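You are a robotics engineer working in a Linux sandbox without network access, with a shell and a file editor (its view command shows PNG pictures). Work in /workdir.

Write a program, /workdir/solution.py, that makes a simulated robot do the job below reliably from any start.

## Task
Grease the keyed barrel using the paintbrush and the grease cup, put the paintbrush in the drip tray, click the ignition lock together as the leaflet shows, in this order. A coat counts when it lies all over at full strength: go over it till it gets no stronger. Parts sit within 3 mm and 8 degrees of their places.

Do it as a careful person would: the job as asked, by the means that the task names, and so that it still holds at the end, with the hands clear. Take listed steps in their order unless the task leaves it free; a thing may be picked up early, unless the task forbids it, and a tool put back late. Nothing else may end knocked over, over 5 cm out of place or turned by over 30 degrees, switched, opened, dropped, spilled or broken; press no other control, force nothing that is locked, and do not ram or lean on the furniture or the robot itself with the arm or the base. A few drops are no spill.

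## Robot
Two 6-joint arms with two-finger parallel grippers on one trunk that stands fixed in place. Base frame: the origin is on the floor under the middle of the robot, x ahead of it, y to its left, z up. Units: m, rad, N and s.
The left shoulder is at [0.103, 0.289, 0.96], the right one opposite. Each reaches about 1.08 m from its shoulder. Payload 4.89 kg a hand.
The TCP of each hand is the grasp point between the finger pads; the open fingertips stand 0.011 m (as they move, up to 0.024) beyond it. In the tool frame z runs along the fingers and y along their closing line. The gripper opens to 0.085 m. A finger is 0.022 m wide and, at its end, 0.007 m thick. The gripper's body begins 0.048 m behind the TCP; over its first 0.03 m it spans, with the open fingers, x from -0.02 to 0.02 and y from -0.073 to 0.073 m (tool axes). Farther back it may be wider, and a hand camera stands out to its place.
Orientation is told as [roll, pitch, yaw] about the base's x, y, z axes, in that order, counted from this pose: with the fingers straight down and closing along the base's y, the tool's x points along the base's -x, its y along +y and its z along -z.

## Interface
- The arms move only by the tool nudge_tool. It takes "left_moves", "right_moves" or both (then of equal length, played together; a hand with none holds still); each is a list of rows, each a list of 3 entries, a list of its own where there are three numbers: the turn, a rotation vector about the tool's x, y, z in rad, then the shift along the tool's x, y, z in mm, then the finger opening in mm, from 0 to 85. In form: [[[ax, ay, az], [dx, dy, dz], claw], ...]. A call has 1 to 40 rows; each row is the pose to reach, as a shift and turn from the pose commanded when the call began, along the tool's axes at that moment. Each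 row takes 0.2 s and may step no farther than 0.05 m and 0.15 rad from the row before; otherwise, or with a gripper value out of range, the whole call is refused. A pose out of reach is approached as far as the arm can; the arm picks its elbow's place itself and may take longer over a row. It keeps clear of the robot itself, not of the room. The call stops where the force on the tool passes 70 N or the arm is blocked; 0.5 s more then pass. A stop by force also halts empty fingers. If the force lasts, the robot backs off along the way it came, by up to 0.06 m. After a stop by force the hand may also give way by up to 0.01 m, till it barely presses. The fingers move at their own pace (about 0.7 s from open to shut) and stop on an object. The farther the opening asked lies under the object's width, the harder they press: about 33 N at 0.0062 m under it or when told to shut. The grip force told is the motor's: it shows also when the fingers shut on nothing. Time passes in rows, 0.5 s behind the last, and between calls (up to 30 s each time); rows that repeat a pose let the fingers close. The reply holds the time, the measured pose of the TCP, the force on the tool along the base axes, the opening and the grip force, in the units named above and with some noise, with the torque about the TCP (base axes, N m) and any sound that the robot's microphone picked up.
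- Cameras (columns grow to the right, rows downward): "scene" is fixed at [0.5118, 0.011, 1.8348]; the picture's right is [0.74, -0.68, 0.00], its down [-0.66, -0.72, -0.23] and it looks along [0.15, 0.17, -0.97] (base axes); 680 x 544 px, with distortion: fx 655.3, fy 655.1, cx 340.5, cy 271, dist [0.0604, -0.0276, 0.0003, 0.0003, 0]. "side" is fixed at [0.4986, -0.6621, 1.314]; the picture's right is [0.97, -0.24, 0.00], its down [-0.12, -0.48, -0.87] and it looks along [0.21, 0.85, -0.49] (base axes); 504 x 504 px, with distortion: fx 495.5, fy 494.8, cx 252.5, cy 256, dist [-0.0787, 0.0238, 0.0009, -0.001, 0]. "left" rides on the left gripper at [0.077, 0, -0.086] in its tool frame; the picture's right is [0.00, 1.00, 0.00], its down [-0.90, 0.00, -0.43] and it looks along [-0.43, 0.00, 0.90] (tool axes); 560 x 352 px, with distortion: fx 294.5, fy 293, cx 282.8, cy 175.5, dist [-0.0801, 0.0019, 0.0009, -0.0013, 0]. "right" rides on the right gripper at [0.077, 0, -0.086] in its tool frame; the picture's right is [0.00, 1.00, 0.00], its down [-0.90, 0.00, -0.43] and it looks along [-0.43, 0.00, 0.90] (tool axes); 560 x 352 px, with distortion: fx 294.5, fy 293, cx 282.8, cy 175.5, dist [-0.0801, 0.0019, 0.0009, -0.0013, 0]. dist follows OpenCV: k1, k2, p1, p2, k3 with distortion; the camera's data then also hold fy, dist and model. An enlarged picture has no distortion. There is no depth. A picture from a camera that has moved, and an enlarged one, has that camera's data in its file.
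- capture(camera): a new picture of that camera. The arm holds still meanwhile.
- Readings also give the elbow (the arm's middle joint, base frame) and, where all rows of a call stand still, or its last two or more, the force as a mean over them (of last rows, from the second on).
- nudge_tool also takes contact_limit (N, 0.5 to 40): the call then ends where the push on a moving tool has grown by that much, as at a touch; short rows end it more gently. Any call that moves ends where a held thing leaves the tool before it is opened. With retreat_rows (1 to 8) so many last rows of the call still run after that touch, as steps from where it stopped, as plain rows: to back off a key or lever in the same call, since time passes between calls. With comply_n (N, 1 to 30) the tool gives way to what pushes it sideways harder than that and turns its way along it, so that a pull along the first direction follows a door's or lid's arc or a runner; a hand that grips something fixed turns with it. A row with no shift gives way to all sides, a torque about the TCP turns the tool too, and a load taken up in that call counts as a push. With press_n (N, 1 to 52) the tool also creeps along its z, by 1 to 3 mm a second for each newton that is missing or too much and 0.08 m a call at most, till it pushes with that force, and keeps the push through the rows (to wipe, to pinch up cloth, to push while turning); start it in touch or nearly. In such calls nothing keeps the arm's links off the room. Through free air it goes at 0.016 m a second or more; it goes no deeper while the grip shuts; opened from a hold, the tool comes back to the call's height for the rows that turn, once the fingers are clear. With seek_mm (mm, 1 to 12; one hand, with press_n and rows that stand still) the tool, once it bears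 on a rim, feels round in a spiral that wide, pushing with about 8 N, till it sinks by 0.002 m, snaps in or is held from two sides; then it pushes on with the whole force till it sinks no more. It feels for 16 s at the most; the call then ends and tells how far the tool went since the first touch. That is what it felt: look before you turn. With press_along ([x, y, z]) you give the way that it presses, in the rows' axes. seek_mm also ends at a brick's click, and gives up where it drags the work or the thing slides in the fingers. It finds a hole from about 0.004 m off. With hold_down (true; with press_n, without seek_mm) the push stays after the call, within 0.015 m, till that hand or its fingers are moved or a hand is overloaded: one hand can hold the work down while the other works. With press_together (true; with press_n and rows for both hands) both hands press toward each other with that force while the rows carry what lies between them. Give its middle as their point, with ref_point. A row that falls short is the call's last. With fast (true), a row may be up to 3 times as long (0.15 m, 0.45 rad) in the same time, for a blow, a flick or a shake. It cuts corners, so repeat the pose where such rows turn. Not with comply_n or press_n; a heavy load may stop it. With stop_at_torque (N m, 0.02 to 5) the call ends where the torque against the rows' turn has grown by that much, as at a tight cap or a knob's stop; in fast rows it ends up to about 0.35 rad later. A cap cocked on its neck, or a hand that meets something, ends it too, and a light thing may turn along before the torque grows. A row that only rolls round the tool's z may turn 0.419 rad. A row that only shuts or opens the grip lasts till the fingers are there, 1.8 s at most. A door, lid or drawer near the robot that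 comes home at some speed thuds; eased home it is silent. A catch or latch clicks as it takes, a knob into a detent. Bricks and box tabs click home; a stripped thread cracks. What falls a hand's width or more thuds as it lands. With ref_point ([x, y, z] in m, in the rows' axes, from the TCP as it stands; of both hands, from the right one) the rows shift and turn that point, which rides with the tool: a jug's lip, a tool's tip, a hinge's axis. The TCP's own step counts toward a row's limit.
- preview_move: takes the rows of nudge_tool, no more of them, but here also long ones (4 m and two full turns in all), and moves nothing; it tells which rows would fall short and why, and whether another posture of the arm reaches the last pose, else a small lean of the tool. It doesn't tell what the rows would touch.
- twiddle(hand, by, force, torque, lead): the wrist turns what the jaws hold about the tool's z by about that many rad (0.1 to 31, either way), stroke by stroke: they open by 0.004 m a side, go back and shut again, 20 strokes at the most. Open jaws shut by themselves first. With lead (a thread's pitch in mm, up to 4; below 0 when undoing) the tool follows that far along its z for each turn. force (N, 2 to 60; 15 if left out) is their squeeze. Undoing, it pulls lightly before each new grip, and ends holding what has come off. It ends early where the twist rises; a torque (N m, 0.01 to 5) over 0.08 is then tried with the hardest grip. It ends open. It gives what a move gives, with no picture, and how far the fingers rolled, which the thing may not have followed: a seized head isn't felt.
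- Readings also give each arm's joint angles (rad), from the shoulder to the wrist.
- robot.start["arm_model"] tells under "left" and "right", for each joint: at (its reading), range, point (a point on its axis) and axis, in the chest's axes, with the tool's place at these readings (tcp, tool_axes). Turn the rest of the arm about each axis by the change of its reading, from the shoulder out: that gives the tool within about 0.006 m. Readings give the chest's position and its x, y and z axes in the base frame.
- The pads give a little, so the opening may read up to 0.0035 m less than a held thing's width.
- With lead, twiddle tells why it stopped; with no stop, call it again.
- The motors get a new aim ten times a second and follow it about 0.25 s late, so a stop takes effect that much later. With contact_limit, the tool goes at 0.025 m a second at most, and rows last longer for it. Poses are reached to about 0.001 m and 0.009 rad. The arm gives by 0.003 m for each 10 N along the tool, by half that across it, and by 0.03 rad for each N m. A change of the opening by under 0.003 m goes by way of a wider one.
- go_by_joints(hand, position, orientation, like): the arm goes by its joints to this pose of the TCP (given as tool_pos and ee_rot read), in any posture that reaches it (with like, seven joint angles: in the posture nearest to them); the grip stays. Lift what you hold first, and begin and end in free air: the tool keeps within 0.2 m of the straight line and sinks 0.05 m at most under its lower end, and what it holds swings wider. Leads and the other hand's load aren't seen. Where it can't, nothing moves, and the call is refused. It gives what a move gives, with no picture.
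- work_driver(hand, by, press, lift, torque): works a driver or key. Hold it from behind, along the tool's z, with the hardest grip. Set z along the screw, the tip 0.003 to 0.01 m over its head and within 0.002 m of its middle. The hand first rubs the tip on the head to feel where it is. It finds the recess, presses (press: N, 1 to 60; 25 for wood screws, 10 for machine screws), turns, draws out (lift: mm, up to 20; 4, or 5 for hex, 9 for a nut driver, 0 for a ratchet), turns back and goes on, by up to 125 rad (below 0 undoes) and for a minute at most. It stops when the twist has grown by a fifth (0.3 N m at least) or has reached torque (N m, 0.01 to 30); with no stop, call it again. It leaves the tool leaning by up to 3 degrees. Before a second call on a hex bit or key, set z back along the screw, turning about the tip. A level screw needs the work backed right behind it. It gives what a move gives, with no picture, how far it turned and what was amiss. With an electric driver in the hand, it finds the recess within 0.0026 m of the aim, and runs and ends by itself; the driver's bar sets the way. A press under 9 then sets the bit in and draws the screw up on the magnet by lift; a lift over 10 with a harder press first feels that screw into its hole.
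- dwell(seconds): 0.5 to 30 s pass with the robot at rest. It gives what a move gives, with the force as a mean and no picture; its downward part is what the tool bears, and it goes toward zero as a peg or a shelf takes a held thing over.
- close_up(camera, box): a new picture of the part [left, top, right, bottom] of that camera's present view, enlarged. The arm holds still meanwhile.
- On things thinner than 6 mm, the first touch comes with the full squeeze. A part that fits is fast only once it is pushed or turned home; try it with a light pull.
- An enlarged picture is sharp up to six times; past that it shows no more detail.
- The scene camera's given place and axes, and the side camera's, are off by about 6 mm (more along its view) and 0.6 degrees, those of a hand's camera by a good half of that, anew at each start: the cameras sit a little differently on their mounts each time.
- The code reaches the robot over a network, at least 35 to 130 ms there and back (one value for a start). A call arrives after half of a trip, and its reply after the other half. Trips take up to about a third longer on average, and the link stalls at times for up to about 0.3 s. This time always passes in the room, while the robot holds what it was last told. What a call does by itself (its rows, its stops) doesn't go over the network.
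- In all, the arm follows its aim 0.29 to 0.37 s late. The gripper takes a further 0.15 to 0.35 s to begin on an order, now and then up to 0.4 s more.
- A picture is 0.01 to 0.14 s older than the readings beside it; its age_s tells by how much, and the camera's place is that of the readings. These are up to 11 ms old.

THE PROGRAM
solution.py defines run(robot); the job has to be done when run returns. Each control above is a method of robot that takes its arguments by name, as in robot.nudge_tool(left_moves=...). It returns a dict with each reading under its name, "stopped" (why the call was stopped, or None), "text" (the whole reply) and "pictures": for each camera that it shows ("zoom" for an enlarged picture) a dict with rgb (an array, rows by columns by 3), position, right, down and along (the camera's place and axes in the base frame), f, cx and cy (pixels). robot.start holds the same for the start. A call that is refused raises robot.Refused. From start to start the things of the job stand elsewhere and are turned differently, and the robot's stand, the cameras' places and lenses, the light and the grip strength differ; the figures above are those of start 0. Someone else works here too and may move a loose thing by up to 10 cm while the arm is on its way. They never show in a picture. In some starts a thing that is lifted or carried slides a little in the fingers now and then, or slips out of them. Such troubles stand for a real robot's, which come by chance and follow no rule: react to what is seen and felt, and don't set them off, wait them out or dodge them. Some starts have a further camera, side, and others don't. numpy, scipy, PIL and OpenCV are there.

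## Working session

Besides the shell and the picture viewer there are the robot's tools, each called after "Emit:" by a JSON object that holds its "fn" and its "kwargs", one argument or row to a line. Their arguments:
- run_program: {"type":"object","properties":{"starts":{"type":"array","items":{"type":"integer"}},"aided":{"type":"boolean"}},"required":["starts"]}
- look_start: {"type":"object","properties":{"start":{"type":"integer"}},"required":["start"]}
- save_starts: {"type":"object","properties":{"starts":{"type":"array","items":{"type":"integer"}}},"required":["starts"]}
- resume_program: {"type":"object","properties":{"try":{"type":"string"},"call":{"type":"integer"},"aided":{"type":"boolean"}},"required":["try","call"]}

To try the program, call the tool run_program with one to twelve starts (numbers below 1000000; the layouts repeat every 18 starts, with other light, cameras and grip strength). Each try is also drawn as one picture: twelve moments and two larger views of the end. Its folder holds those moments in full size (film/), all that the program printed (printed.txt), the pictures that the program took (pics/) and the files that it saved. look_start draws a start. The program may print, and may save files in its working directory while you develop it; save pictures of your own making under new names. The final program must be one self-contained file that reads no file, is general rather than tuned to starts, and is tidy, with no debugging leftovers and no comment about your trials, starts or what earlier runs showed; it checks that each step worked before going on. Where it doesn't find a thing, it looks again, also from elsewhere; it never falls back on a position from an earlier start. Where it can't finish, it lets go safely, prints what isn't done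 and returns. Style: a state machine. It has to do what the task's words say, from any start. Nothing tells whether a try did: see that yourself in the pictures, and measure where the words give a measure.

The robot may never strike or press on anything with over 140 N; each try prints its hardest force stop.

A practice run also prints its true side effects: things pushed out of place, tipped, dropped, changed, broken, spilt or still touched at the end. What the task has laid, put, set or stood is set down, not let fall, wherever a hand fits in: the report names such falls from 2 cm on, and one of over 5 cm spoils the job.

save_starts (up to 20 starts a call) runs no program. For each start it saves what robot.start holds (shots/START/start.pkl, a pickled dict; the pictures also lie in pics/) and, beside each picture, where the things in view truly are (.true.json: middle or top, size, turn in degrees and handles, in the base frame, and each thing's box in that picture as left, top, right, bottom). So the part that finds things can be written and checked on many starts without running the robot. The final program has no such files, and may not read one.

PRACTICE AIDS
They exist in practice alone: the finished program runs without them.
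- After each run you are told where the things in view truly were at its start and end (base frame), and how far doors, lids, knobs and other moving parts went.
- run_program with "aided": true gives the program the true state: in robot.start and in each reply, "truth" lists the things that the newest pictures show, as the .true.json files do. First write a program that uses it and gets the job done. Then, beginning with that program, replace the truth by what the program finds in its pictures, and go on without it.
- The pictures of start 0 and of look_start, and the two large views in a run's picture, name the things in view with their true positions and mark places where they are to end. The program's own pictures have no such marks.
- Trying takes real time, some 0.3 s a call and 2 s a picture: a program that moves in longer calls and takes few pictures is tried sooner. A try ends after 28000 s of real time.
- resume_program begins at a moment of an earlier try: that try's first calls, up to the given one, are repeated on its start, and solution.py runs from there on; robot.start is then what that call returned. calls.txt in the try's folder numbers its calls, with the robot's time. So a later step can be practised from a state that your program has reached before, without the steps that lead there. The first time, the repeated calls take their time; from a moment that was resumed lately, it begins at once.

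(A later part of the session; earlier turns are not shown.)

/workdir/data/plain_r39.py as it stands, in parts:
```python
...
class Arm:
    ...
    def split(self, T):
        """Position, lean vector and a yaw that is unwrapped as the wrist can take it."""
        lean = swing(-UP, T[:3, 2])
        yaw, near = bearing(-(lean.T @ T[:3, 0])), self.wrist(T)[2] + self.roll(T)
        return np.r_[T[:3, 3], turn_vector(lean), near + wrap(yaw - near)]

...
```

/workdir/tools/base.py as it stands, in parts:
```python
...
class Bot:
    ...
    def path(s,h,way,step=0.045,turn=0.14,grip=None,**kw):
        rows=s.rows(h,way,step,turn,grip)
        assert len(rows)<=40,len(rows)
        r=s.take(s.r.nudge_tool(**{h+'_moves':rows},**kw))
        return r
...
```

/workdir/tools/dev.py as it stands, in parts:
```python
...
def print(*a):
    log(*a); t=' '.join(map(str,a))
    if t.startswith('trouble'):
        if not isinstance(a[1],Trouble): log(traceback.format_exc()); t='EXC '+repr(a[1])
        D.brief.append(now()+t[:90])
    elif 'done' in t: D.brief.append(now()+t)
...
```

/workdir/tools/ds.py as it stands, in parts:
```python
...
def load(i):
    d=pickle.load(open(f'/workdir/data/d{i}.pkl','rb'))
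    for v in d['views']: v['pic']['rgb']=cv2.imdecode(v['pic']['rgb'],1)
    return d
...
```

Emit:
{"fn": "run_program", "kwargs": {
  "starts": [144,145,148,149,150,151,153,155,157,159,160,161]
}}

```text
start 144: the program ran to its end; ended at 842 s after 402 calls; force stops 0; side effects: none; picture: runs/040_start144/film.png
truly, at the start (base frame, m): paintbrush middle [0.641, 0.006, 0.765], turned 90.0 degrees; keyed barrel middle [0.819, 0.29, 0.778], turned 135.0 degrees; grease cup middle [0.761, -0.115, 0.766], turned 47.0 degrees; drip tray top [0.868, -0.007, 0.744], turned -90.0 degrees; switch base middle [0.582, -0.072, 0.752], turned -4.0 degrees; contact rotor middle [0.643, 0.351, 0.749], turned -116.0 degrees; detent ring middle [0.758, 0.38, 0.744], turned 26.0 degrees; ignition housing middle [0.762, 0.227, 0.769], turned 152.0 degrees; face cap middle [0.685, 0.088, 0.745], turned 173.0 degrees; black lever middle [0.866, 0.401, 0.759], turned -90.0 degrees; white lever middle [0.866, 0.477, 0.759], turned -90.0 degrees
truly, at the end (base frame, m): paintbrush middle [0.869, -0.006, 0.747], turned 90.0 degrees; keyed barrel middle [0.767, 0.083, 0.808], turned 91.0 degrees; grease cup middle [0.773, -0.087, 0.766], turned 46.0 degrees; drip tray top [0.869, -0.007, 0.744], turned -90.0 degrees; switch base middle [0.759, 0.083, 0.762], turned -90.0 degrees; contact rotor middle [0.767, 0.083, 0.773], turned -132.0 degrees; detent ring middle [0.767, 0.083, 0.778], turned -48.0 degrees; ignition housing middle [0.767, 0.083, 0.79], turned 91.0 degrees; face cap middle [0.767, 0.083, 0.808], turned 141.0 degrees
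    0 s  ORIENT
   40 s  SURVEY
  190 s  MAKE_READY
  190 s  TAKE_BRUSH
  221 s  TAKE_BARREL
  232 s  GREASE
  279 s  GREASE
  327 s  GREASE
  392 s  GREASE
  440 s  STOW_BRUSH
  454 s  STAND_BARREL
  479 s  SURVEY
  516 s  FIT_PART
  565 s  SURVEY
  588 s  FIT_PART
  620 s  SURVEY
  631 s  FIT_PART
  668 s  SURVEY
  679 s  FIT_PART
  716 s  SURVEY
  728 s  FIT_PART
  775 s  SURVEY
  786 s  FIT_PART
  828 s  SURVEY
the job is done

start 145: the program ran to its end; ended at 1139 s after 541 calls; force stops 0; side effects: none; picture: runs/040_start145/film.png
truly, at the start (base frame, m): paintbrush middle [0.741, -0.044, 0.765], turned 90.0 degrees; keyed barrel middle [0.722, 0.118, 0.77], turned -64.0 degrees; grease cup middle [0.834, -0.182, 0.766], turned 36.0 degrees; drip tray top [0.964, -0.054, 0.744], turned -94.0 degrees; switch base middle [0.858, 0.197, 0.76], turned 22.0 degrees; contact rotor middle [0.8, -0.03, 0.749], turned 121.0 degrees; detent ring middle [0.847, 0.081, 0.754], turned -160.0 degrees; ignition housing middle [0.731, 0.273, 0.761], turned 21.0 degrees; face cap middle [0.827, 0.317, 0.745], turned 93.0 degrees
truly, at the end (base frame, m): paintbrush middle [0.965, -0.057, 0.747], turned 86.0 degrees; keyed barrel middle [0.866, 0.033, 0.808], turned -92.0 degrees; grease cup middle [0.834, -0.182, 0.766], turned 36.0 degrees; drip tray top [0.959, -0.053, 0.744], turned -92.0 degrees; switch base middle [0.858, 0.033, 0.762], turned -91.0 degrees; contact rotor middle [0.866, 0.033, 0.773], turned 129.0 degrees; detent ring middle [0.866, 0.034, 0.778], turned -133.0 degrees; ignition housing middle [0.866, 0.033, 0.79], turned 88.0 degrees; face cap middle [0.866, 0.033, 0.808], turned -20.0 degrees
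    0 s  ORIENT
   41 s  SURVEY
  152 s  MAKE_READY
  152 s  TAKE_BRUSH
  188 s  TAKE_BARREL
  203 s  GREASE
  252 s  GREASE
  298 s  GREASE
  359 s  GREASE
trouble: the keyed barrel slipped out of the left hand
  391 s  RECOVER
  413 s  SURVEY
  442 s  MAKE_READY
  575 s  TAKE_BRUSH
  606 s  TAKE_BARREL
  619 s  GREASE
trouble: the keyed barrel slipped out of the left hand
  629 s  RECOVER
  646 s  SURVEY
  683 s  MAKE_READY
  683 s  TAKE_BRUSH
  699 s  TAKE_BARREL
  712 s  GREASE
  729 s  STOW_BRUSH
  743 s  STAND_BARREL
  775 s  SURVEY
  812 s  FIT_PART
  863 s  SURVEY
  874 s  FIT_PART
  912 s  SURVEY
  925 s  FIT_PART
  964 s  SURVEY
  976 s  FIT_PART
 1014 s  SURVEY
 1026 s  FIT_PART
 1070 s  SURVEY
 1082 s  FIT_PART
 1127 s  SURVEY
the job is done

start 148: the program ran to its end; ended at 1801 s after 825 calls; force stops 0; side effects: none; picture: runs/040_start148/film.png
truly, at the start (base frame, m): paintbrush middle [0.641, -0.094, 0.765], turned 90.0 degrees; keyed barrel middle [0.912, 0.188, 0.77], turned -105.0 degrees; grease cup middle [0.737, -0.204, 0.766], turned 131.0 degrees; drip tray top [0.868, -0.107, 0.744], turned -90.0 degrees; switch base middle [0.735, 0.216, 0.76], turned 62.0 degrees; contact rotor middle [0.641, 0.19, 0.749], turned 10.0 degrees; detent ring middle [0.868, 0.122, 0.744], turned -5.0 degrees; ignition housing middle [0.594, 0.126, 0.761], turned -101.0 degrees; face cap middle [0.805, -0.046, 0.755], turned -5.0 degrees
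truly, at the end (base frame, m): paintbrush middle [0.868, -0.11, 0.747], turned 90.0 degrees; keyed barrel middle [0.767, -0.017, 0.808], turned -89.0 degrees; grease cup middle [0.737, -0.204, 0.766], turned 131.0 degrees; drip tray top [0.867, -0.107, 0.744], turned -90.0 degrees; switch base middle [0.759, -0.017, 0.762], turned -91.0 degrees; contact rotor middle [0.766, -0.017, 0.773], turned -9.0 degrees; detent ring middle [0.766, -0.017, 0.778], turned -152.0 degrees; ignition housing middle [0.767, -0.017, 0.79], turned -89.0 degrees; face cap middle [0.767, -0.017, 0.808], turned 31.0 degrees
    0 s  ORIENT
   46 s  SURVEY
  190 s  MAKE_READY
  190 s  TAKE_BRUSH
  223 s  TAKE_BARREL
  235 s  GREASE
  286 s  GREASE
trouble: the keyed barrel slipped out of the left hand
  333 s  RECOVER
  352 s  SURVEY
  421 s  MAKE_READY
  421 s  TAKE_BRUSH
  460 s  TAKE_BARREL
  474 s  GREASE
  538 s  GREASE
trouble: the keyed barrel slipped out of the left hand
  547 s  RECOVER
  566 s  SURVEY
  635 s  MAKE_READY
  635 s  TAKE_BRUSH
  653 s  TAKE_BARREL
  666 s  GREASE
  684 s  STOW_BRUSH
  702 s  STAND_BARREL
  733 s  SURVEY
  774 s  FIT_PART
  816 s  SURVEY
  827 s  FIT_PART
  871 s  SURVEY
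  898 s  FIT_PART
  938 s  SURVEY
  949 s  FIT_PART
  990 s  SURVEY
 1004 s  FIT_PART
trouble: the face cap slipped out of the left hand
 1031 s  RECOVER
 1033 s  SURVEY
 1052 s  FIT_PART
trouble: the left hand did not get hold of the face cap
 1275 s  RECOVER
 1278 s  SURVEY
 1372 s  FIT_PART
trouble: the face cap is no longer where it was
 1381 s  RECOVER
 1384 s  SURVEY
 1493 s  FIT_PART
trouble: the face cap is no longer where it was
 1499 s  RECOVER
 1502 s  SURVEY
 1626 s  FIT_PART
 1673 s  SURVEY
 1687 s  FIT_PART
trouble: the keyed barrel slipped out of the right hand
 1710 s  RECOVER
 1713 s  SURVEY
 1740 s  FIT_PART
 1788 s  SURVEY
the job is done

start 149: the program ran to its end; ended at 997 s after 540 calls; force stops 0; side effects: none; picture: runs/040_start149/film.png
truly, at the start (base frame, m): paintbrush middle [0.641, -0.094, 0.765], turned 90.0 degrees; keyed barrel middle [0.756, -0.008, 0.764], turned -9.0 degrees; grease cup middle [0.724, -0.212, 0.766], turned -95.0 degrees; drip tray top [0.865, -0.105, 0.744], turned -91.0 degrees; switch base middle [0.733, 0.107, 0.76], turned 58.0 degrees; contact rotor middle [0.792, -0.097, 0.751], turned -1.0 degrees; detent ring middle [0.596, 0.084, 0.744], turned -12.0 degrees; ignition housing middle [0.619, 0.267, 0.761], turned -175.0 degrees; face cap middle [0.884, 0.164, 0.745], turned 9.0 degrees
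truly, at the end (base frame, m): paintbrush middle [0.865, -0.102, 0.748], turned 89.0 degrees; keyed barrel middle [0.765, -0.017, 0.808], turned 89.0 degrees; grease cup middle [0.724, -0.212, 0.766], turned -95.0 degrees; drip tray top [0.865, -0.105, 0.744], turned -90.0 degrees; switch base middle [0.758, -0.017, 0.762], turned -90.0 degrees; contact rotor middle [0.765, -0.016, 0.773], turned 53.0 degrees; detent ring middle [0.766, -0.016, 0.778], turned -45.0 degrees; ignition housing middle [0.765, -0.017, 0.79], turned 89.0 degrees; face cap middle [0.765, -0.017, 0.808], turned 61.0 degrees
    0 s  ORIENT
   45 s  SURVEY
  150 s  MAKE_READY
  274 s  TAKE_BRUSH
  304 s  TAKE_BARREL
  317 s  GREASE
  364 s  GREASE
  410 s  GREASE
  473 s  GREASE
  520 s  STOW_BRUSH
  536 s  STAND_BARREL
  562 s  SURVEY
  599 s  FIT_PART
  635 s  SURVEY
  647 s  FIT_PART
  750 s  SURVEY
  763 s  FIT_PART
  806 s  SURVEY
  821 s  FIT_PART
  862 s  SURVEY
  874 s  FIT_PART
  923 s  SURVEY
  937 s  FIT_PART
  981 s  SURVEY
the job is done

start 150: the program ran to its end; ended at 913 s after 426 calls; force stops 0; side effects: none; picture: runs/040_start150/film.png
truly, at the start (base frame, m): paintbrush middle [0.741, -0.044, 0.765], turned 90.0 degrees; keyed barrel middle [0.67, -0.024, 0.77], turned -138.0 degrees; grease cup middle [0.832, -0.143, 0.766], turned -10.0 degrees; drip tray top [0.964, -0.054, 0.744], turned -98.0 degrees; switch base middle [0.688, 0.097, 0.752], turned -88.0 degrees; contact rotor middle [0.898, -0.047, 0.751], turned 87.0 degrees; detent ring middle [0.781, 0.052, 0.744], turned 177.0 degrees; ignition housing middle [0.882, 0.174, 0.769], turned 25.0 degrees; face cap middle [0.725, 0.185, 0.745], turned 25.0 degrees
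truly, at the end (base frame, m): paintbrush middle [0.966, -0.052, 0.748], turned 83.0 degrees; keyed barrel middle [0.866, 0.033, 0.808], turned 93.0 degrees; grease cup middle [0.832, -0.142, 0.766], turned -10.0 degrees; drip tray top [0.961, -0.053, 0.744], turned -97.0 degrees; switch base middle [0.859, 0.033, 0.762], turned -88.0 degrees; contact rotor middle [0.866, 0.034, 0.773], turned -63.0 degrees; detent ring middle [0.866, 0.034, 0.778], turned 95.0 degrees; ignition housing middle [0.866, 0.033, 0.79], turned 93.0 degrees; face cap middle [0.866, 0.033, 0.808], turned 24.0 degrees
    0 s  ORIENT
   41 s  SURVEY
  160 s  MAKE_READY
  160 s  TAKE_BARREL
  180 s  TAKE_BRUSH
  213 s  GREASE
  261 s  GREASE
  306 s  GREASE
  366 s  GREASE
  414 s  STOW_BRUSH
  428 s  STAND_BARREL
  454 s  SURVEY
  491 s  FIT_PART
  529 s  SURVEY
  540 s  FIT_PART
  690 s  SURVEY
  701 s  FIT_PART
  740 s  SURVEY
  751 s  FIT_PART
  788 s  SURVEY
  800 s  FIT_PART
  846 s  SURVEY
  858 s  FIT_PART
  901 s  SURVEY
the job is done

start 151: the program ran to its end; ended at 1109 s after 573 calls; force stops 0; side effects: none; picture: runs/040_start151/film.png
truly, at the start (base frame, m): paintbrush middle [0.641, -0.044, 0.765], turned 90.0 degrees; keyed barrel middle [0.806, 0.082, 0.78], turned -54.0 degrees; grease cup middle [0.772, -0.148, 0.766], turned -81.0 degrees; drip tray top [0.874, -0.048, 0.744], turned -91.0 degrees; switch base middle [0.777, -0.017, 0.762], turned -77.0 degrees; contact rotor middle [0.791, 0.223, 0.757], turned 45.0 degrees; detent ring middle [0.683, 0.054, 0.744], turned 71.0 degrees; ignition housing middle [0.884, 0.168, 0.761], turned -108.0 degrees; face cap middle [0.65, 0.184, 0.745], turned -164.0 degrees
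truly, at the end (base frame, m): paintbrush middle [0.874, -0.045, 0.747], turned 88.0 degrees; keyed barrel middle [0.766, 0.033, 0.808], turned -90.0 degrees; grease cup middle [0.772, -0.148, 0.766], turned -81.0 degrees; drip tray top [0.874, -0.048, 0.744], turned -91.0 degrees; switch base middle [0.758, 0.033, 0.762], turned -91.0 degrees; contact rotor middle [0.765, 0.033, 0.773], turned 31.0 degrees; detent ring middle [0.765, 0.033, 0.778], turned 55.0 degrees; ignition housing middle [0.766, 0.033, 0.79], turned -90.0 degrees; face cap middle [0.766, 0.033, 0.808], turned 155.0 degrees
    0 s  ORIENT
   46 s  SURVEY
  158 s  MAKE_READY
  158 s  TAKE_BARREL
  172 s  TAKE_BRUSH
  207 s  GREASE
trouble: the keyed barrel slipped out of the left hand
  237 s  RECOVER
  261 s  SURVEY
  294 s  MAKE_READY
  360 s  TAKE_BRUSH
  379 s  TAKE_BARREL
  392 s  GREASE
  454 s  GREASE
  522 s  GREASE
  571 s  GREASE
  637 s  GREASE
  683 s  STOW_BRUSH
  698 s  STAND_BARREL
  724 s  SURVEY
  765 s  FIT_PART
  809 s  SURVEY
  822 s  FIT_PART
  863 s  SURVEY
  878 s  FIT_PART
  922 s  SURVEY
  935 s  FIT_PART
  974 s  SURVEY
  988 s  FIT_PART
 1038 s  SURVEY
 1049 s  FIT_PART
 1094 s  SURVEY
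the job is done

start 153: the program ran to its end; ended at 1116 s after 541 calls; force stops 0; side effects: none; picture: runs/040_start153/film.png
truly, at the start (base frame, m): paintbrush middle [0.691, -0.094, 0.765], turned 90.0 degrees; keyed barrel middle [0.883, 0.173, 0.778], turned -76.0 degrees; grease cup middle [0.773, -0.21, 0.766], turned -23.0 degrees; drip tray top [0.918, -0.107, 0.744], turned -90.0 degrees; switch base middle [0.681, 0.205, 0.752], turned 2.0 degrees; contact rotor middle [0.836, -0.096, 0.751], turned 7.0 degrees; detent ring middle [0.729, -0.028, 0.744], turned -132.0 degrees; ignition housing middle [0.634, 0.087, 0.761], turned 157.0 degrees; face cap middle [0.769, 0.237, 0.749], turned 29.0 degrees
truly, at the end (base frame, m): paintbrush middle [0.918, -0.105, 0.747], turned 89.0 degrees; keyed barrel middle [0.816, -0.017, 0.808], turned -91.0 degrees; grease cup middle [0.773, -0.21, 0.766], turned -23.0 degrees; drip tray top [0.919, -0.107, 0.744], turned -90.0 degrees; switch base middle [0.808, -0.017, 0.762], turned -90.0 degrees; contact rotor middle [0.816, -0.016, 0.773], turned 176.0 degrees; detent ring middle [0.815, -0.016, 0.778], turned 153.0 degrees; ignition housing middle [0.816, -0.017, 0.79], turned 89.0 degrees; face cap middle [0.816, -0.017, 0.808], turned -135.0 degrees
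    0 s  ORIENT
   40 s  SURVEY
  150 s  MAKE_READY
  150 s  TAKE_BRUSH
  180 s  TAKE_BARREL
  191 s  GREASE
trouble: the keyed barrel slipped out of the left hand
  194 s  RECOVER
  213 s  SURVEY
  256 s  MAKE_READY
  256 s  TAKE_BRUSH
  272 s  TAKE_BARREL
  282 s  GREASE
  328 s  GREASE
  373 s  GREASE
  437 s  GREASE
trouble: the keyed barrel slipped out of the left hand
  470 s  RECOVER
  492 s  SURVEY
  520 s  MAKE_READY
trouble: the keyed barrel is no longer where it was
  536 s  RECOVER
  538 s  SURVEY
  555 s  MAKE_READY
  614 s  TAKE_BRUSH
  644 s  TAKE_BARREL
  656 s  GREASE
  676 s  STOW_BRUSH
  690 s  STAND_BARREL
  715 s  SURVEY
  752 s  FIT_PART
  788 s  SURVEY
  801 s  FIT_PART
  889 s  SURVEY
  903 s  FIT_PART
  943 s  SURVEY
  954 s  FIT_PART
  991 s  SURVEY
 1004 s  FIT_PART
 1050 s  SURVEY
 1061 s  FIT_PART
 1103 s  SURVEY
the job is done

start 155: the program ran to its end; ended at 919 s after 453 calls; force stops 0; side effects: none; picture: runs/040_start155/film.png
truly, at the start (base frame, m): paintbrush middle [0.641, -0.044, 0.765], turned 90.0 degrees; keyed barrel middle [0.834, 0.059, 0.757], turned 161.0 degrees; grease cup middle [0.741, -0.149, 0.766], turned 166.0 degrees; drip tray top [0.867, -0.06, 0.744], turned -92.0 degrees; switch base middle [0.729, 0.353, 0.752], turned 125.0 degrees; contact rotor middle [0.9, 0.172, 0.749], turned -13.0 degrees; detent ring middle [0.649, 0.141, 0.744], turned 4.0 degrees; ignition housing middle [0.688, 0.0, 0.761], turned 81.0 degrees; face cap middle [0.671, 0.223, 0.749], turned -117.0 degrees
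truly, at the end (base frame, m): paintbrush middle [0.867, -0.057, 0.748], turned 88.0 degrees; keyed barrel middle [0.766, 0.033, 0.808], turned 91.0 degrees; grease cup middle [0.741, -0.149, 0.766], turned 166.0 degrees; drip tray top [0.867, -0.06, 0.744], turned -92.0 degrees; switch base middle [0.759, 0.033, 0.762], turned -89.0 degrees; contact rotor middle [0.766, 0.033, 0.773], turned -22.0 degrees; detent ring middle [0.766, 0.033, 0.778], turned -91.0 degrees; ignition housing middle [0.766, 0.033, 0.79], turned 92.0 degrees; face cap middle [0.766, 0.033, 0.808], turned -53.0 degrees
    0 s  ORIENT
   39 s  SURVEY
  148 s  MAKE_READY
  267 s  TAKE_BRUSH
  297 s  TAKE_BARREL
  309 s  GREASE
  356 s  GREASE
  401 s  GREASE
  462 s  GREASE
  507 s  STOW_BRUSH
  523 s  STAND_BARREL
  546 s  SURVEY
  582 s  FIT_PART
  622 s  SURVEY
  632 s  FIT_PART
  666 s  SURVEY
  677 s  FIT_PART
  716 s  SURVEY
  727 s  FIT_PART
  761 s  SURVEY
  774 s  FIT_PART
trouble: the face cap slipped out of the left hand
  796 s  RECOVER
  799 s  SURVEY
  815 s  FIT_PART
  854 s  SURVEY
  867 s  FIT_PART
  907 s  SURVEY
the job is done

start 157: the program ran to its end; ended at 861 s after 484 calls; force stops 0; side effects: none; picture: runs/040_start157/film.png
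truly, at the start (base frame, m): paintbrush middle [0.691, -0.144, 0.765], turned 90.0 degrees; keyed barrel middle [0.687, 0.14, 0.77], turned 6.0 degrees; grease cup middle [0.792, -0.237, 0.766], turned -54.0 degrees; drip tray top [0.949, -0.113, 0.744], turned -90.0 degrees; switch base middle [0.794, 0.062, 0.76], turned 11.0 degrees; contact rotor middle [0.648, -0.018, 0.749], turned 83.0 degrees; detent ring middle [0.797, 0.252, 0.744], turned -64.0 degrees; ignition housing middle [0.75, -0.059, 0.766], turned 132.0 degrees; face cap middle [0.633, -0.12, 0.745], turned 49.0 degrees
truly, at the end (base frame, m): paintbrush middle [0.953, -0.11, 0.748], turned 91.0 degrees; keyed barrel middle [0.817, -0.067, 0.808], turned -90.0 degrees; grease cup middle [0.792, -0.237, 0.766], turned -54.0 degrees; drip tray top [0.946, -0.113, 0.744], turned -89.0 degrees; switch base middle [0.809, -0.067, 0.762], turned -89.0 degrees; contact rotor middle [0.817, -0.067, 0.773], turned 80.0 degrees; detent ring middle [0.817, -0.067, 0.778], turned 28.0 degrees; ignition housing middle [0.817, -0.067, 0.79], turned 89.0 degrees; face cap middle [0.817, -0.067, 0.808], turned 26.0 degrees
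    0 s  ORIENT
   42 s  SURVEY
  189 s  MAKE_READY
  189 s  TAKE_BRUSH
  219 s  TAKE_BARREL
  233 s  GREASE
  280 s  GREASE
  326 s  GREASE
  387 s  GREASE
  436 s  STOW_BRUSH
  451 s  STAND_BARREL
  477 s  SURVEY
  518 s  FIT_PART
  556 s  SURVEY
  569 s  FIT_PART
  606 s  SURVEY
  619 s  FIT_PART
  659 s  SURVEY
  672 s  FIT_PART
  724 s  SURVEY
  738 s  FIT_PART
  788 s  SURVEY
  802 s  FIT_PART
  846 s  SURVEY
the job is done

start 159: the program ran to its end; ended at 1169 s after 601 calls; force stops 0; side effects: none; picture: runs/040_start159/film.png
truly, at the start (base frame, m): paintbrush middle [0.591, 0.006, 0.765], turned 90.0 degrees; keyed barrel middle [0.674, 0.126, 0.78], turned 31.0 degrees; grease cup middle [0.706, -0.092, 0.766], turned 34.0 degrees; drip tray top [0.861, 0.029, 0.744], turned -87.0 degrees; switch base middle [0.692, 0.424, 0.752], turned -145.0 degrees; contact rotor middle [0.572, 0.235, 0.749], turned 48.0 degrees; detent ring middle [0.723, 0.352, 0.744], turned -30.0 degrees; ignition housing middle [0.845, 0.254, 0.761], turned -84.0 degrees; face cap middle [0.682, 0.261, 0.753], turned -135.0 degrees
truly, at the end (base frame, m): paintbrush middle [0.859, 0.028, 0.747], turned 94.0 degrees; keyed barrel middle [0.715, 0.084, 0.808], turned -89.0 degrees; grease cup middle [0.706, -0.092, 0.766], turned 34.0 degrees; drip tray top [0.862, 0.029, 0.744], turned -87.0 degrees; switch base middle [0.708, 0.083, 0.762], turned -89.0 degrees; contact rotor middle [0.716, 0.084, 0.773], turned 40.0 degrees; detent ring middle [0.716, 0.084, 0.778], turned -148.0 degrees; ignition housing middle [0.715, 0.084, 0.79], turned -90.0 degrees; face cap middle [0.715, 0.084, 0.808], turned -43.0 degrees
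    0 s  ORIENT
   40 s  SURVEY
  151 s  MAKE_READY
  151 s  TAKE_BARREL
  167 s  TAKE_BRUSH
  200 s  GREASE
trouble: the keyed barrel slipped out of the left hand
  202 s  RECOVER
  225 s  SURVEY
  257 s  MAKE_READY
  388 s  TAKE_BRUSH
  406 s  TAKE_BARREL
  419 s  GREASE
  466 s  GREASE
  511 s  GREASE
  570 s  GREASE
trouble: the keyed barrel slipped out of the left hand
  582 s  RECOVER
  604 s  SURVEY
  636 s  MAKE_READY
  636 s  TAKE_BRUSH
  651 s  TAKE_BARREL
  667 s  GREASE
  684 s  STOW_BRUSH
  696 s  STAND_BARREL
  727 s  SURVEY
  765 s  FIT_PART
trouble: the switch base slipped out of the left hand
  786 s  RECOVER
  788 s  SURVEY
  809 s  FIT_PART
  854 s  SURVEY
  864 s  FIT_PART
  901 s  SURVEY
  913 s  FIT_PART
  950 s  SURVEY
  963 s  FIT_PART
 1009 s  SURVEY
 1020 s  FIT_PART
trouble: the face cap slipped out of the left hand
 1042 s  RECOVER
 1044 s  SURVEY
 1059 s  FIT_PART
 1099 s  SURVEY
 1110 s  FIT_PART
 1153 s  SURVEY
the job is done

start 160: the program ran to its end; ended at 818 s after 405 calls; force stops 0; side effects: none; picture: runs/040_start160/film.png
truly, at the start (base frame, m): paintbrush middle [0.641, -0.094, 0.765], turned 90.0 degrees; keyed barrel middle [0.586, -0.191, 0.77], turned 143.0 degrees; grease cup middle [0.762, -0.186, 0.766], turned -69.0 degrees; drip tray top [0.882, -0.112, 0.744], turned -90.0 degrees; switch base middle [0.896, 0.167, 0.752], turned 8.0 degrees; contact rotor middle [0.637, 0.118, 0.749], turned -79.0 degrees; detent ring middle [0.581, 0.008, 0.744], turned -166.0 degrees; ignition housing middle [0.834, 0.09, 0.769], turned 37.0 degrees; face cap middle [0.587, 0.106, 0.745], turned 5.0 degrees
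truly, at the end (base frame, m): paintbrush middle [0.876, -0.111, 0.747], turned 90.0 degrees; keyed barrel middle [0.765, -0.017, 0.808], turned 90.0 degrees; grease cup middle [0.762, -0.186, 0.766], turned -69.0 degrees; drip tray top [0.882, -0.112, 0.744], turned -90.0 degrees; switch base middle [0.758, -0.017, 0.762], turned -91.0 degrees; contact rotor middle [0.765, -0.017, 0.773], turned -96.0 degrees; detent ring middle [0.766, -0.017, 0.778], turned 91.0 degrees; ignition housing middle [0.765, -0.017, 0.79], turned 91.0 degrees; face cap middle [0.765, -0.017, 0.808], turned -27.0 degrees
    0 s  ORIENT
   42 s  SURVEY
  155 s  MAKE_READY
  155 s  TAKE_BARREL
  175 s  TAKE_BRUSH
  208 s  GREASE
  255 s  GREASE
  300 s  GREASE
  360 s  GREASE
  409 s  STOW_BRUSH
  424 s  STAND_BARREL
  448 s  SURVEY
  485 s  FIT_PART
  530 s  SURVEY
  542 s  FIT_PART
  579 s  SURVEY
  592 s  FIT_PART
  631 s  SURVEY
  644 s  FIT_PART
  684 s  SURVEY
  698 s  FIT_PART
  744 s  SURVEY
  758 s  FIT_PART
  803 s  SURVEY
the job is done

start 161: the program ran to its end; ended at 838 s after 442 calls; force stops 0; side effects: none; picture: runs/040_start161/film.png
truly, at the start (base frame, m): paintbrush middle [0.691, 0.006, 0.765], turned 90.0 degrees; keyed barrel middle [0.757, 0.026, 0.77], turned -133.0 degrees; grease cup middle [0.809, -0.111, 0.766], turned -108.0 degrees; drip tray top [0.918, -0.007, 0.744], turned -90.0 degrees; switch base middle [0.657, 0.187, 0.752], turned 139.0 degrees; contact rotor middle [0.684, 0.298, 0.749], turned -32.0 degrees; detent ring middle [0.722, 0.113, 0.744], turned 40.0 degrees; ignition housing middle [0.927, 0.276, 0.761], turned 80.0 degrees; face cap middle [0.808, 0.388, 0.745], turned -8.0 degrees
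truly, at the end (base frame, m): paintbrush middle [0.917, -0.005, 0.747], turned 90.0 degrees; keyed barrel middle [0.815, 0.083, 0.808], turned 92.0 degrees; grease cup middle [0.809, -0.111, 0.766], turned -108.0 degrees; drip tray top [0.914, -0.007, 0.744], turned -89.0 degrees; switch base middle [0.808, 0.083, 0.762], turned -90.0 degrees; contact rotor middle [0.815, 0.083, 0.773], turned -43.0 degrees; detent ring middle [0.815, 0.083, 0.778], turned -40.0 degrees; ignition housing middle [0.815, 0.083, 0.79], turned 92.0 degrees; face cap middle [0.815, 0.083, 0.808], turned 43.0 degrees
    0 s  ORIENT
   40 s  SURVEY
  155 s  MAKE_READY
  155 s  TAKE_BARREL
  170 s  TAKE_BRUSH
  202 s  GREASE
  250 s  GREASE
  298 s  GREASE
  363 s  GREASE
  410 s  STOW_BRUSH
  425 s  STAND_BARREL
  453 s  SURVEY
  493 s  FIT_PART
  537 s  SURVEY
  547 s  FIT_PART
  591 s  SURVEY
  604 s  FIT_PART
  640 s  SURVEY
  651 s  FIT_PART
  705 s  SURVEY
  716 s  FIT_PART
  766 s  SURVEY
  780 s  FIT_PART
  824 s  SURVEY
the job is done
```

```bash
cd /workdir; for d in runs/040_start*; do echo $d $(ls $d) $(ls $d/pics 2>/dev/null | wc -l); done; head -5 runs/040_start144/calls.txt; grep -n close_up runs/040_start144/calls.txt | awk 'NR<400' | cut -c1-140 | sed -n 1,200p | tail -120 | head -70; ls runs/040_start144/pics | head -20
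```

```text
runs/040_start144 calls.txt film film.png pics printed.txt solution.py 302
runs/040_start145 calls.txt film film.png pics printed.txt solution.py 366
runs/040_start148 calls.txt film film.png pics printed.txt solution.py 608
runs/040_start149 calls.txt film film.png pics printed.txt solution.py 312
runs/040_start150 calls.txt film film.png pics printed.txt solution.py 302
runs/040_start151 calls.txt film film.png pics printed.txt solution.py 344
runs/040_start153 calls.txt film film.png pics printed.txt solution.py 376
runs/040_start155 calls.txt film film.png pics printed.txt solution.py 320
runs/040_start157 calls.txt film film.png pics printed.txt solution.py 298
runs/040_start159 calls.txt film film.png pics printed.txt solution.py 396
runs/040_start160 calls.txt film film.png pics printed.txt solution.py 282
runs/040_start161 calls.txt film film.png pics printed.txt solution.py 286
1 1.9 s nudge_tool
2 4.7 s nudge_tool
3 4.8 s close_up
4 12.4 s nudge_tool
5 12.5 s close_up
53:53 129.7 s close_up
55:55 134.0 s close_up
57:57 141.3 s close_up
59:59 145.6 s close_up
61:61 150.4 s close_up
63:63 154.7 s close_up
65:65 165.2 s close_up
67:67 169.6 s close_up
69:69 185.3 s close_up
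71:71 189.6 s close_up
73:73 197.8 s close_up
81:81 211.6 s close_up
87:87 223.8 s close_up
97:97 244.4 s close_up
98:98 244.5 s close_up
108:108 279.2 s close_up
109:109 279.3 s close_up
110:110 279.6 s close_up
114:114 290.4 s close_up
115:115 290.5 s close_up
127:127 327.2 s close_up
128:128 327.3 s close_up
129:129 327.7 s close_up
131:131 333.2 s close_up
139:139 354.9 s close_up
140:140 355.1 s close_up
152:152 392.1 s close_up
153:153 392.2 s close_up
154:154 392.6 s close_up
158:158 403.3 s close_up
159:159 403.4 s close_up
171:171 440.0 s close_up
172:172 440.1 s close_up
173:173 440.5 s close_up
184:184 462.5 s close_up
185:185 462.6 s close_up
192:192 474.9 s close_up
194:194 479.3 s close_up
197:197 489.8 s close_up
198:198 489.9 s close_up
199:199 490.1 s close_up
200:200 490.2 s close_up
201:201 490.4 s close_up
202:202 490.5 s close_up
204:204 499.6 s close_up
206:206 503.9 s close_up
208:208 511.7 s close_up
210:210 516.0 s close_up
212:212 525.1 s close_up
222:222 544.8 s close_up
223:223 544.9 s close_up
231:231 555.1 s close_up
232:232 555.3 s close_up
234:234 560.8 s close_up
235:235 560.9 s close_up
239:239 565.1 s close_up
240:240 565.2 s close_up
243:243 576.3 s close_up
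244:244 576.5 s close_up
245:245 576.6 s close_up
246:246 576.7 s close_up
247:247 576.9 s close_up
248:248 577.0 s close_up
250:250 583.9 s close_up
252:252 588.2 s close_up
254:254 594.6 s close_up
263:263 612.2 s close_up
264:264 612.3 s close_up
270:270 620.1 s close_up
271:271 620.2 s close_up
000_left.json
000_left.png
000_right.json
000_right.png
000_scene.json
000_scene.png
000_side.json
000_side.png
003_zoom.json
003_zoom.png
006_zoom.json
006_zoom.png
007_zoom.json
007_zoom.png
009_zoom.json
009_zoom.png
012_zoom.json
012_zoom.png
017_zoom.json
017_zoom.png
```

```bash
cd /workdir; cat src/80_job.py
```

```text
# ---------------------------------------------------------------- the job

class State(Enum):
    ORIENT = auto()
    SURVEY = auto()
    MAKE_READY = auto()
    TAKE_BRUSH = auto()
    TAKE_BARREL = auto()
    GREASE = auto()
    STOW_BRUSH = auto()
    STAND_BARREL = auto()
    FIT_PART = auto()
    RECOVER = auto()
    GIVE_UP = auto()
    DONE = auto()


class Job:
    """The state machine: each state is a method that returns the next state."""
    MOST_TROUBLES, MOST_SECONDS = 40, 5000

    def __init__(self, robot):
        self.rig, self.bench = Rig(robot), Bench()
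        self.pilot, self.planner = Pilot(self.rig, self.bench), Planner(self.rig, self.bench)
        self.eyes = Eyes(self.rig, self.bench, self.pilot)
        self.hands = Hands(self.rig, self.bench, self.pilot, self.eyes, self.planner)
        self.painter = Painter(self.rig, self.bench, self.pilot, self.eyes)
        self.oriented, self.troubles = False, 0

    @property
    def greased(self):
        return not self.painter.wanting

    def run(self):
        state = State.ORIENT
        while state is not State.DONE:
            print(f"{self.rig.readings['time']:5.0f} s  {state.name}")
            try:
                state = getattr(self, state.name.lower())()
            except Exception as trouble:
                print("trouble:", trouble)
                self.troubles += 1
                hopeless = self.troubles > self.MOST_TROUBLES or self.rig.readings["time"] > self.MOST_SECONDS
                state = State.GIVE_UP if hopeless else State.RECOVER
        print("not done: " + "; ".join(self.undone()) if self.undone() else "the job is done")

    def undone(self):
        steps = [("greasing the barrel", self.greased), ("the brush in the drip tray", self.bench.brush_in_tray())]
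        steps += [(f"fitting the {part.name}", self.bench.holds(part)) for part in self.bench.parts]
        return [step for step, done in steps if not done]

    def orient(self):
        for arm in self.rig.arms:
            arm.move(arm.rest)
        self.eyes.find_station()
        seen = []
        for arm in self.rig.arms:
            self.bench.nest = self.eyes.calibrate(arm)
            seen.append(self.bench.nest)
        self.bench.nest = nudged(seen[0], difference(seen[1], seen[0]) / 2)
        self.oriented = True
        return State.SURVEY

    def survey(self):
        self.eyes.survey()
        self.bench.fitted = list(itertools.takewhile(lambda p: p.clicked or self.bench.seated(p), self.bench.fitted))
        if not self.greased:
            return State.MAKE_READY
        if not self.bench.brush_in_tray():
            return State.TAKE_BRUSH
        return State.DONE if self.bench.fitted == self.bench.parts else State.FIT_PART

    def make_ready(self):
        """Frees brush and barrel; a barrel towards the right is taken first, before the right hand is busy there."""
        self.hands.free(self.bench.brush, self.planner.to_paint)
        self.hands.free(self.bench.barrel, self.planner.to_hold)
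        return State.TAKE_BARREL if self.bench.barrel.middle[1] < self.bench.at(0, 70)[1] else State.TAKE_BRUSH

    def take_brush(self):
        self.hands.take(self.bench.brush, self.planner.to_tray if self.greased else self.planner.to_paint)
        if self.greased:
            return State.STOW_BRUSH
        if not self.painter.charge:
            self.painter.dip()
        return State.GREASE if self.rig.holder_of(self.bench.barrel) else State.TAKE_BARREL

    def take_barrel(self):
        self.hands.take(self.bench.barrel, self.planner.to_hold)
        return State.GREASE if self.rig.holder_of(self.bench.brush) else State.TAKE_BRUSH

    def grease(self):
        self.painter.coat()
        return State.STOW_BRUSH if self.greased else State.GREASE

    def stow_brush(self):
        arm = self.rig.holder_of(self.bench.brush)
        self.hands.put(arm, self.planner.goal_for(arm, self.planner.tray_goals()))
        self.bench.tray.presumed = True
        return State.STAND_BARREL

    def stand_barrel(self):
        arm = self.rig.holder_of(self.bench.barrel)
        if arm:
            self.hands.put(arm, self.planner.resting_place(arm))
        return State.SURVEY

    def fit_part(self):
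        part = self.bench.parts[len(self.bench.fitted)]
        if not part.clicked and not self.bench.seated(part, 3.0 if part.snaps else 1.8):
            plan = self.hands.take(part, self.planner.to_seat)
            self.hands.insert(plan.arm, plan.goal)
        if part.snaps and not part.clicked and self.bench.seated(part, 3.0):
            self.hands.thumb(part)
        if not part.clicked and not self.bench.seated(part, 0.8 if part.snaps else 1.8):
            raise Trouble(f"the {part.name} does not sit right")
        self.bench.fitted.append(part)
        return State.SURVEY

    def recover(self):
        if not self.oriented:
            return State.ORIENT
        self.hands.empty()
        return State.SURVEY

    def give_up(self):
        if self.oriented:
            with suppress(Exception):
                self.hands.empty()
            for arm, step in itertools.product(self.rig.arms, (self.hands.lower, self.pilot.make_way)):
                with suppress(Exception):
                    step(arm)
        return State.DONE


def run(robot):
    Job(robot).run()
```

```bash
cd /workdir; ls src; sed -n '/^class Painter/,$p' src/7[1-9]*.py; cat runs/040_start144/pics/003_zoom.json; ls runs/040_start144/pics | grep png | sed -n 35,70p
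```

```text
00_head.py
10_arm.py
20_shapes.py
30_models.py
40_vision.py
45_rig.py
50_bench.py
55_plan.py
60_pilot.py
65_eyes.py
70_hands.py
75_painter.py
80_job.py
class Painter:
    """The left hand rolls the barrel to and fro while the right one holds the loaded brush against it."""

    def __init__(self, rig, bench, pilot, eyes):
        self.holder, self.worker = rig.left, rig.right
        self.bench, self.pilot, self.eyes = bench, pilot, eyes
        self.spot = None        # where the brush meets the barrel's axis
        self.charge = 0         # how many more passes the grease on the brush is good for
        self.passes = 0         # how many have been begun
        self.hold = None        # the hold on the barrel for which the next two are known
        self.levels = {}        # the strength of the coat on each side
        self.wanting = SIDES    # the sides that are not known to be at full strength
        self.full = None        # the strength of a side that one more pass made no stronger

    @property
    def heading(self):
        return self.holder.heading(self.spot) + 52 * DEG

    def barrel_hand(self, side, roll=0.0, height=18.0):
        """The holder's pose that has this side's row of wafers, at this height, towards the brush."""
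        barrel = frame(self.spot - height * UP, spin(self.heading + side * np.pi / 2 - WAFERS + roll))
        return barrel @ inverse(self.holder.load.seat)

    def brush_hand(self, tip, heading, steep=0.0):
        """The worker's pose that has the brush's tip at this point."""
        seat, axes = self.worker.load.seat, hand_axes(heading)
        axes = swing(axes @ seat[:3, 2], math.sin(steep) * UP - math.cos(steep) * level(heading)) @ axes
        return frame(tip - axes @ seat[:3, 3], axes)

    def before(self, gap):
        return self.brush_hand(self.spot - (BARREL_RADIUS + gap) * level(self.heading), self.heading)

    def lookout(self):
        """The worker's pose from which its camera sees the barrel past the brush."""
        axes = self.before(0)[:3, :3]
        return frame(self.spot - axes @ (-100, 90, 130), axes)

    def choose_spot(self):
        """Low over free ground, where both hands can reach and have room."""
        grounds = self.bench.free_spots(self.bench.barrel, 8) + [self.bench.at(-80, 20)]
        for self.spot in (ground + height * UP for height in (62, 100) for ground in grounds):
            stands = [(self.holder, self.barrel_hand(side, roll, max(STROKE_HEIGHTS)))
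                      for side in SIDES for roll in STROKE]
            stands += [(self.worker, pose) for pose in (self.before(0), self.before(60), self.lookout())]
            if all(arm.reaches(pose) and self.pilot.clearance(arm, [pose]) > 8 for arm, pose in stands):
                return
        raise Trouble("there is no room to grease the barrel")

    def dip(self):
        cup, worker = self.bench.cup, self.worker
        heading = worker.heading(cup.middle) + 120 * DEG
        self.pilot.go(worker, self.brush_hand(carry(cup.pose, (0, 0, 85)) + 105 * level(heading), heading, STEEP))
        self.eyes.confirm(worker, cup, 15)
        surface = self.brush_hand(carry(cup.pose, (0, 0, GREASE_LEVEL)), heading, STEEP)
        self.pilot.go(worker, shifted(surface, 32 * UP))
        touched = (worker.feel(shifted(surface, 8 * UP), 2, step=4.0)
                   or worker.feel(shifted(surface, -22 * UP), 1.5, step=1.0))
        depth = surface[2, 3] - worker.pose[2, 3]
        worker.move(shifted(worker.aim, (32 + depth) * UP), step=10.0)
        if not touched or depth < -10:
            raise Trouble("the brush did not reach the grease")
        self.allow_for_slide(depth + 1.5)
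        self.charge = 2

    def allow_for_slide(self, late):
        """A touch that comes this much late, or early, shows that the brush has slid along in the fingers."""
        load = self.worker.load
        if abs(late) > 5:
            load.seat, load.as_grasped = (seat @ frame(late * UP) for seat in (load.seat, load.as_grasped))

    def check_holds(self):
        for arm in (self.holder, self.worker):
            if arm.load.swung > 10 * DEG:
                raise Trouble(f"the {arm.load.thing.name} has swung in the fingers")

    def brush_on(self, side):
        holder, worker = self.holder, self.worker
        self.pilot.go(worker, self.before(60))
        self.pilot.fly(holder, self.barrel_hand(side))
        worker.move(self.before(15), self.before(15))
        views = self.eyes.views(self.spot - 20 * level(self.heading), 45)
        self.eyes.measure(holder, views)
        self.eyes.recheck(worker, views)
        self.check_holds()
        holder.move(self.barrel_hand(side, STROKE[0], STROKE_HEIGHTS[0]))
        worker.move(self.before(4))
        worker.settle(self.before(4))
        worker.press(level(self.heading), 1, rows=40)
        worker.press(level(self.heading), 1, rows=10, hold_down=True)
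        touching = (worker.pose - self.before(0))[:3, 3] @ level(self.heading) < 9
        if touching:
            self.charge, self.passes = self.charge - 1, self.passes + 1
            holder.play([self.barrel_hand(side, roll, height) for count, height in enumerate(STROKE_HEIGHTS)
                         for roll in STROKE[::(-1) ** count][2:]], fast=True)
        worker.aim = worker.pose
        worker.move(self.before(60))
        if not touching:
            self.charge = 0
            raise Trouble("the brush missed the barrel")

    def strength(self, side):
        """How much more amber than the bare metal the coat is, piece by piece over one row of wafers."""
        holder, worker = self.holder, self.worker
        self.pilot.go(worker, self.lookout())
        facing = wrap(bearing(self.spot - carry(worker.pose, worker.camera.mount[:3, 3])) - self.heading)
        self.pilot.fly(holder, self.barrel_hand(side, facing))
        self.eyes.measure(holder, self.eyes.views(self.spot + 8 * UP, 36))
        self.check_holds()
        view = worker.camera.look(self.spot, 18)

        def amber(angle, half):
            across, along = np.meshgrid(np.linspace(-half, half, 16), np.linspace(7.6, 26.2, 90))
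            points = np.dstack([np.full_like(along, BARREL_RADIUS + 0.2), across, along]) @ spin(angle).T
            rgb = view.colours(carry(holder.carried, points)).reshape(6, 15, 2, 8, 3).mean(axis=(1, 3))
            return (rgb[..., 0] - rgb[..., 2]) / (rgb.mean(axis=-1) + 1)

        row = side * np.pi / 2 + WAFERS
        return amber(row, 2.8) - np.median(amber(row - 58 * DEG, 1.0))

    def as_strong(self, coat, other, margin):
        """Whether a coat is all over and nowhere weaker than another; after many passes its mean will do."""
        everywhere = coat.min() > COATED and np.max(other - coat) < margin
        return np.mean(other - coat) < 0.03 and (everywhere or self.passes > 12 and np.median(coat) > COATED)

    def take_up_place(self):
        """In a new hold it is not known which side of the barrel is which, so both are looked at."""
        self.choose_spot()
        self.pilot.go(self.holder, self.barrel_hand(SIDES[0]))
        self.levels = {side: self.strength(side) if self.passes else np.zeros((6, 2)) for side in SIDES}
        self.wanting = [side for side, coat in self.levels.items()
                        if self.full is None or not self.as_strong(coat, self.full, 1.7 * NO_STRONGER)]
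        self.hold = self.holder.load

    def coat(self):
        """Goes over the weaker side once more, and sees whether that has made it any stronger."""
        if self.hold is not self.holder.load:
            self.take_up_place()
        if not self.wanting:
            return
        side = min(self.wanting, key=lambda side: self.levels[side].mean())
        if not self.charge:
            self.dip()
        self.brush_on(side)
        before, self.levels[side] = self.levels[side], self.strength(side)
        if self.as_strong(before, self.levels[side], NO_STRONGER):
            self.full = before
            self.wanting.remove(side)
        if self.wanting and self.passes % 8 == 0:
            raise Trouble("the coat does not come to full strength with this hold")

{"position": [0.5147, 0.1175, 1.7681], "right": [0.3445, -0.9388, 0.0], "down": [-0.9249, -0.3394, -0.1711], "along": [0.1606, 0.0589, -0.9853], "f": 589.3, "cx": 340.5, "cy": 271.7, "age_s": 0.065}075_zoom.png
078_zoom.png
080_zoom.png
083_zoom.png
085_zoom.png
088_zoom.png
090_zoom.png
093_zoom.png
102_zoom.png
109_zoom.png
120_zoom.png
121_zoom.png
133_zoom.png
134_zoom.png
135_zoom.png
140_zoom.png
141_zoom.png
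155_zoom.png
156_zoom.png
157_zoom.png
159_zoom.png
168_zoom.png
169_zoom.png
183_zoom.png
184_zoom.png
185_zoom.png
189_zoom.png
190_zoom.png
204_zoom.png
205_zoom.png
206_zoom.png
217_zoom.png
218_zoom.png
226_zoom.png
228_zoom.png
232_zoom.png
```

```bash
cd /workdir; export OMP_NUM_THREADS=1; cat > tools/coats.py <<'EOF'
import sys, glob, re, os, json
import numpy as np
from PIL import Image, ImageDraw
run = sys.argv[1]
os.makedirs(f"data/coats{run}", exist_ok=True)
rows = []
for d in sorted(glob.glob(f"runs/{run}_start*")):
    calls = [l.split() for l in open(d + "/calls.txt")]
    times = [float(c[1]) for c in calls if c[3] == "close_up"]
    pics = sorted(glob.glob(d + "/pics/*_zoom.png"), key=lambda p: int(os.path.basename(p).split("_")[0]))
    states = [(float(m.group(1)), m.group(2)) for m in re.finditer(r"^\s*(\d+) s\s+(\w+)", open(d + "/printed.txt").read(), re.M)]
    print(d, len(times), len(pics))
    chosen = []
    for (t0, s), (t1, s1) in zip(states, states[1:]):
        if s == "GREASE":
            for k, t in enumerate(times):
                if t0 + 0.6 < t <= t1 + 0.6 and k < len(pics):
                    j = json.load(open(pics[k].replace(".png", ".json")))
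                    if j["position"][2] < 1.1 and j["f"] > 2200:
                        chosen.append((t, pics[k], j["f"]))
    print([(t, round(f)) for t, p, f in chosen])
    rows.append((d[-3:], chosen))
W, H = 240, 240
for part in range(0, len(rows), 6):
    sub = rows[part:part + 6]
    n = max(len(c) for _, c in sub)
    im = Image.new("RGB", (W * n, H * len(sub)))
    for r, (name, ch) in enumerate(sub):
        for c, (t, p, f) in enumerate(ch):
            q = Image.open(p).convert("RGB"); q.save(f"data/coats{run}/{name}_{int(t)}.png"); q.thumbnail((W, H))
            ImageDraw.Draw(q).text((3, 3), f"{name} {t:.0f}s", fill=(255, 0, 0))
            im.paste(q, (c * W, r * H))
    im.save(f"tmp/coats{run}_{part // 6}.png")
EOF
python3 tools/coats.py 040
```

```text
runs/040_start144 147 147
[]
runs/040_start145 179 179
[]
runs/040_start148 300 300
[]
runs/040_start149 152 152
[]
runs/040_start150 147 147
[]
runs/040_start151 168 168
[]
runs/040_start153 184 184
[]
runs/040_start155 156 156
[]
runs/040_start157 145 145
[]
runs/040_start159 194 194
[]
runs/040_start160 137 137
[]
runs/040_start161 139 139
[]Traceback (most recent call last):
    fh = fp.fileno()
         ^^^^^^^^^
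AttributeError: '_idat' object has no attribute 'fileno'

During handling of the above exception, another exception occurred:

Traceback (most recent call last):
  File "/workdir/tools/coats.py", line 33, in <module>
    im.save(f"tmp/coats{run}_{part // 6}.png")
    ~~~~~~~^^^^^^^^^^^^^^^^^^^^^^^^^^^^^^^^^^^
ValueError: cannot write empty image
```

```bash
cd /workdir; for n in 133 134 135 140 141; do cat runs/040_start144/pics/${n}_zoom.json; echo; done
```

```text
{"position": [0.6894, 0.1376, 0.9342], "right": [-0.7702, -0.6377, -0.0093], "down": [-0.5774, 0.6909, 0.4351], "along": [-0.2711, 0.3404, -0.9003], "f": 712.4, "cx": 268.7, "cy": 105.0, "age_s": 0.083}
{"position": [0.5123, -0.0478, 0.9006], "right": [-0.6879, 0.7257, -0.0073], "down": [0.4088, 0.3957, 0.8224], "along": [0.5997, 0.5629, -0.5689], "f": 1223.5, "cx": -140.7, "cy": -169.7, "age_s": 0.093}
{"position": [0.5123, -0.0478, 0.9007], "right": [-0.6879, 0.7257, -0.0073], "down": [0.4088, 0.3957, 0.8224], "along": [0.5997, 0.5629, -0.5689], "f": 1654.5, "cx": -274.2, "cy": -241.0, "age_s": 0.062}
{"position": [0.6128, 0.2708, 0.9344], "right": [0.9329, 0.3601, -0.0036], "down": [0.3263, -0.8411, 0.4314], "along": [0.1523, -0.4036, -0.9022], "f": 605.0, "cx": 341.3, "cy": 100.6, "age_s": 0.094}
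{"position": [0.4634, 0.03, 0.8504], "right": [-0.6871, 0.7266, 0.0], "down": [0.4114, 0.3891, 0.8243], "along": [0.5988, 0.5664, -0.5663], "f": 787.7, "cx": 274.2, "cy": -144.2, "age_s": 0.07}
```

```bash
cd /workdir; export OMP_NUM_THREADS=1; sed -i 's/j\["f"\] > 2200/j["f"] > 1450 and j["cx"] < 0/' tools/coats.py; python3 tools/coats.py 040
```

```text
runs/040_start144 147 147
[(279.6, 1654), (327.7, 1657), (392.6, 1682), (440.5, 1682)]
runs/040_start145 179 179
[(252.8, 1680), (298.5, 1660), (359.1, 1687), (720.5, 1690), (729.3, 1690)]
runs/040_start148 300 300
[(286.3, 1680), (485.5, 1657), (494.6, 1657), (538.3, 1657), (675.9, 1685)]
runs/040_start149 152 152
[(364.9, 1687), (410.9, 1685), (473.1, 1680)]
runs/040_start150 147 147
[(261.9, 1685), (306.7, 1678), (366.3, 1657), (414.4, 1657)]
runs/040_start151 168 168
[(403.5, 1660), (412.3, 1687), (454.5, 1657), (522.0, 1660), (571.8, 1687), (637.1, 1657)]
runs/040_start153 184 184
[(328.8, 1657), (373.8, 1687), (437.3, 1662), (667.7, 1660), (676.3, 1660)]
runs/040_start155 156 156
[(356.5, 1687), (401.7, 1657), (462.9, 1687), (507.5, 1657)]
runs/040_start157 145 145
[(280.4, 1657), (327.0, 1662), (387.7, 1662)]
runs/040_start159 194 194
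[(466.2, 1654), (511.7, 1654), (570.9, 1670), (675.3, 1652), (684.0, 1652)]
runs/040_start160 137 137
[(255.5, 1682), (301.1, 1660), (361.1, 1685), (409.3, 1657)]
runs/040_start161 139 139
[(250.3, 1664), (298.7, 1690), (363.6, 1662), (410.0, 1662)]
```

```bash
cd /workdir; export OMP_NUM_THREADS=1; sed -i 's/t0 + 0.6 < t <= t1 + 0.6/t0 + 1.2 < t <= t1 + 1.2/' tools/coats.py; python3 tools/coats.py 040 | grep -v runs
```

```text
[(279.6, 1654), (327.7, 1657), (392.6, 1682), (440.5, 1682)]
[(252.8, 1680), (298.5, 1660), (359.1, 1687), (720.5, 1690), (729.3, 1690)]
[(286.3, 1680), (485.5, 1657), (494.6, 1657), (538.3, 1657), (675.9, 1685), (685.2, 1685)]
[(364.9, 1687), (410.9, 1685), (473.1, 1680), (520.9, 1654)]
[(261.9, 1685), (306.7, 1678), (366.3, 1657), (414.4, 1657)]
[(403.5, 1660), (412.3, 1687), (454.5, 1657), (522.0, 1660), (571.8, 1687), (637.1, 1657), (683.7, 1660)]
[(328.8, 1657), (373.8, 1687), (437.3, 1662), (667.7, 1660), (676.3, 1660)]
[(356.5, 1687), (401.7, 1657), (462.9, 1687), (507.5, 1657)]
[(280.4, 1657), (327.0, 1662), (387.7, 1662), (436.8, 1660)]
[(466.2, 1654), (511.7, 1654), (570.9, 1670), (675.3, 1652), (684.0, 1652)]
[(255.5, 1682), (301.1, 1660), (361.1, 1685), (409.3, 1657)]
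[(250.3, 1664), (298.7, 1690), (363.6, 1662), (410.0, 1662)]
```

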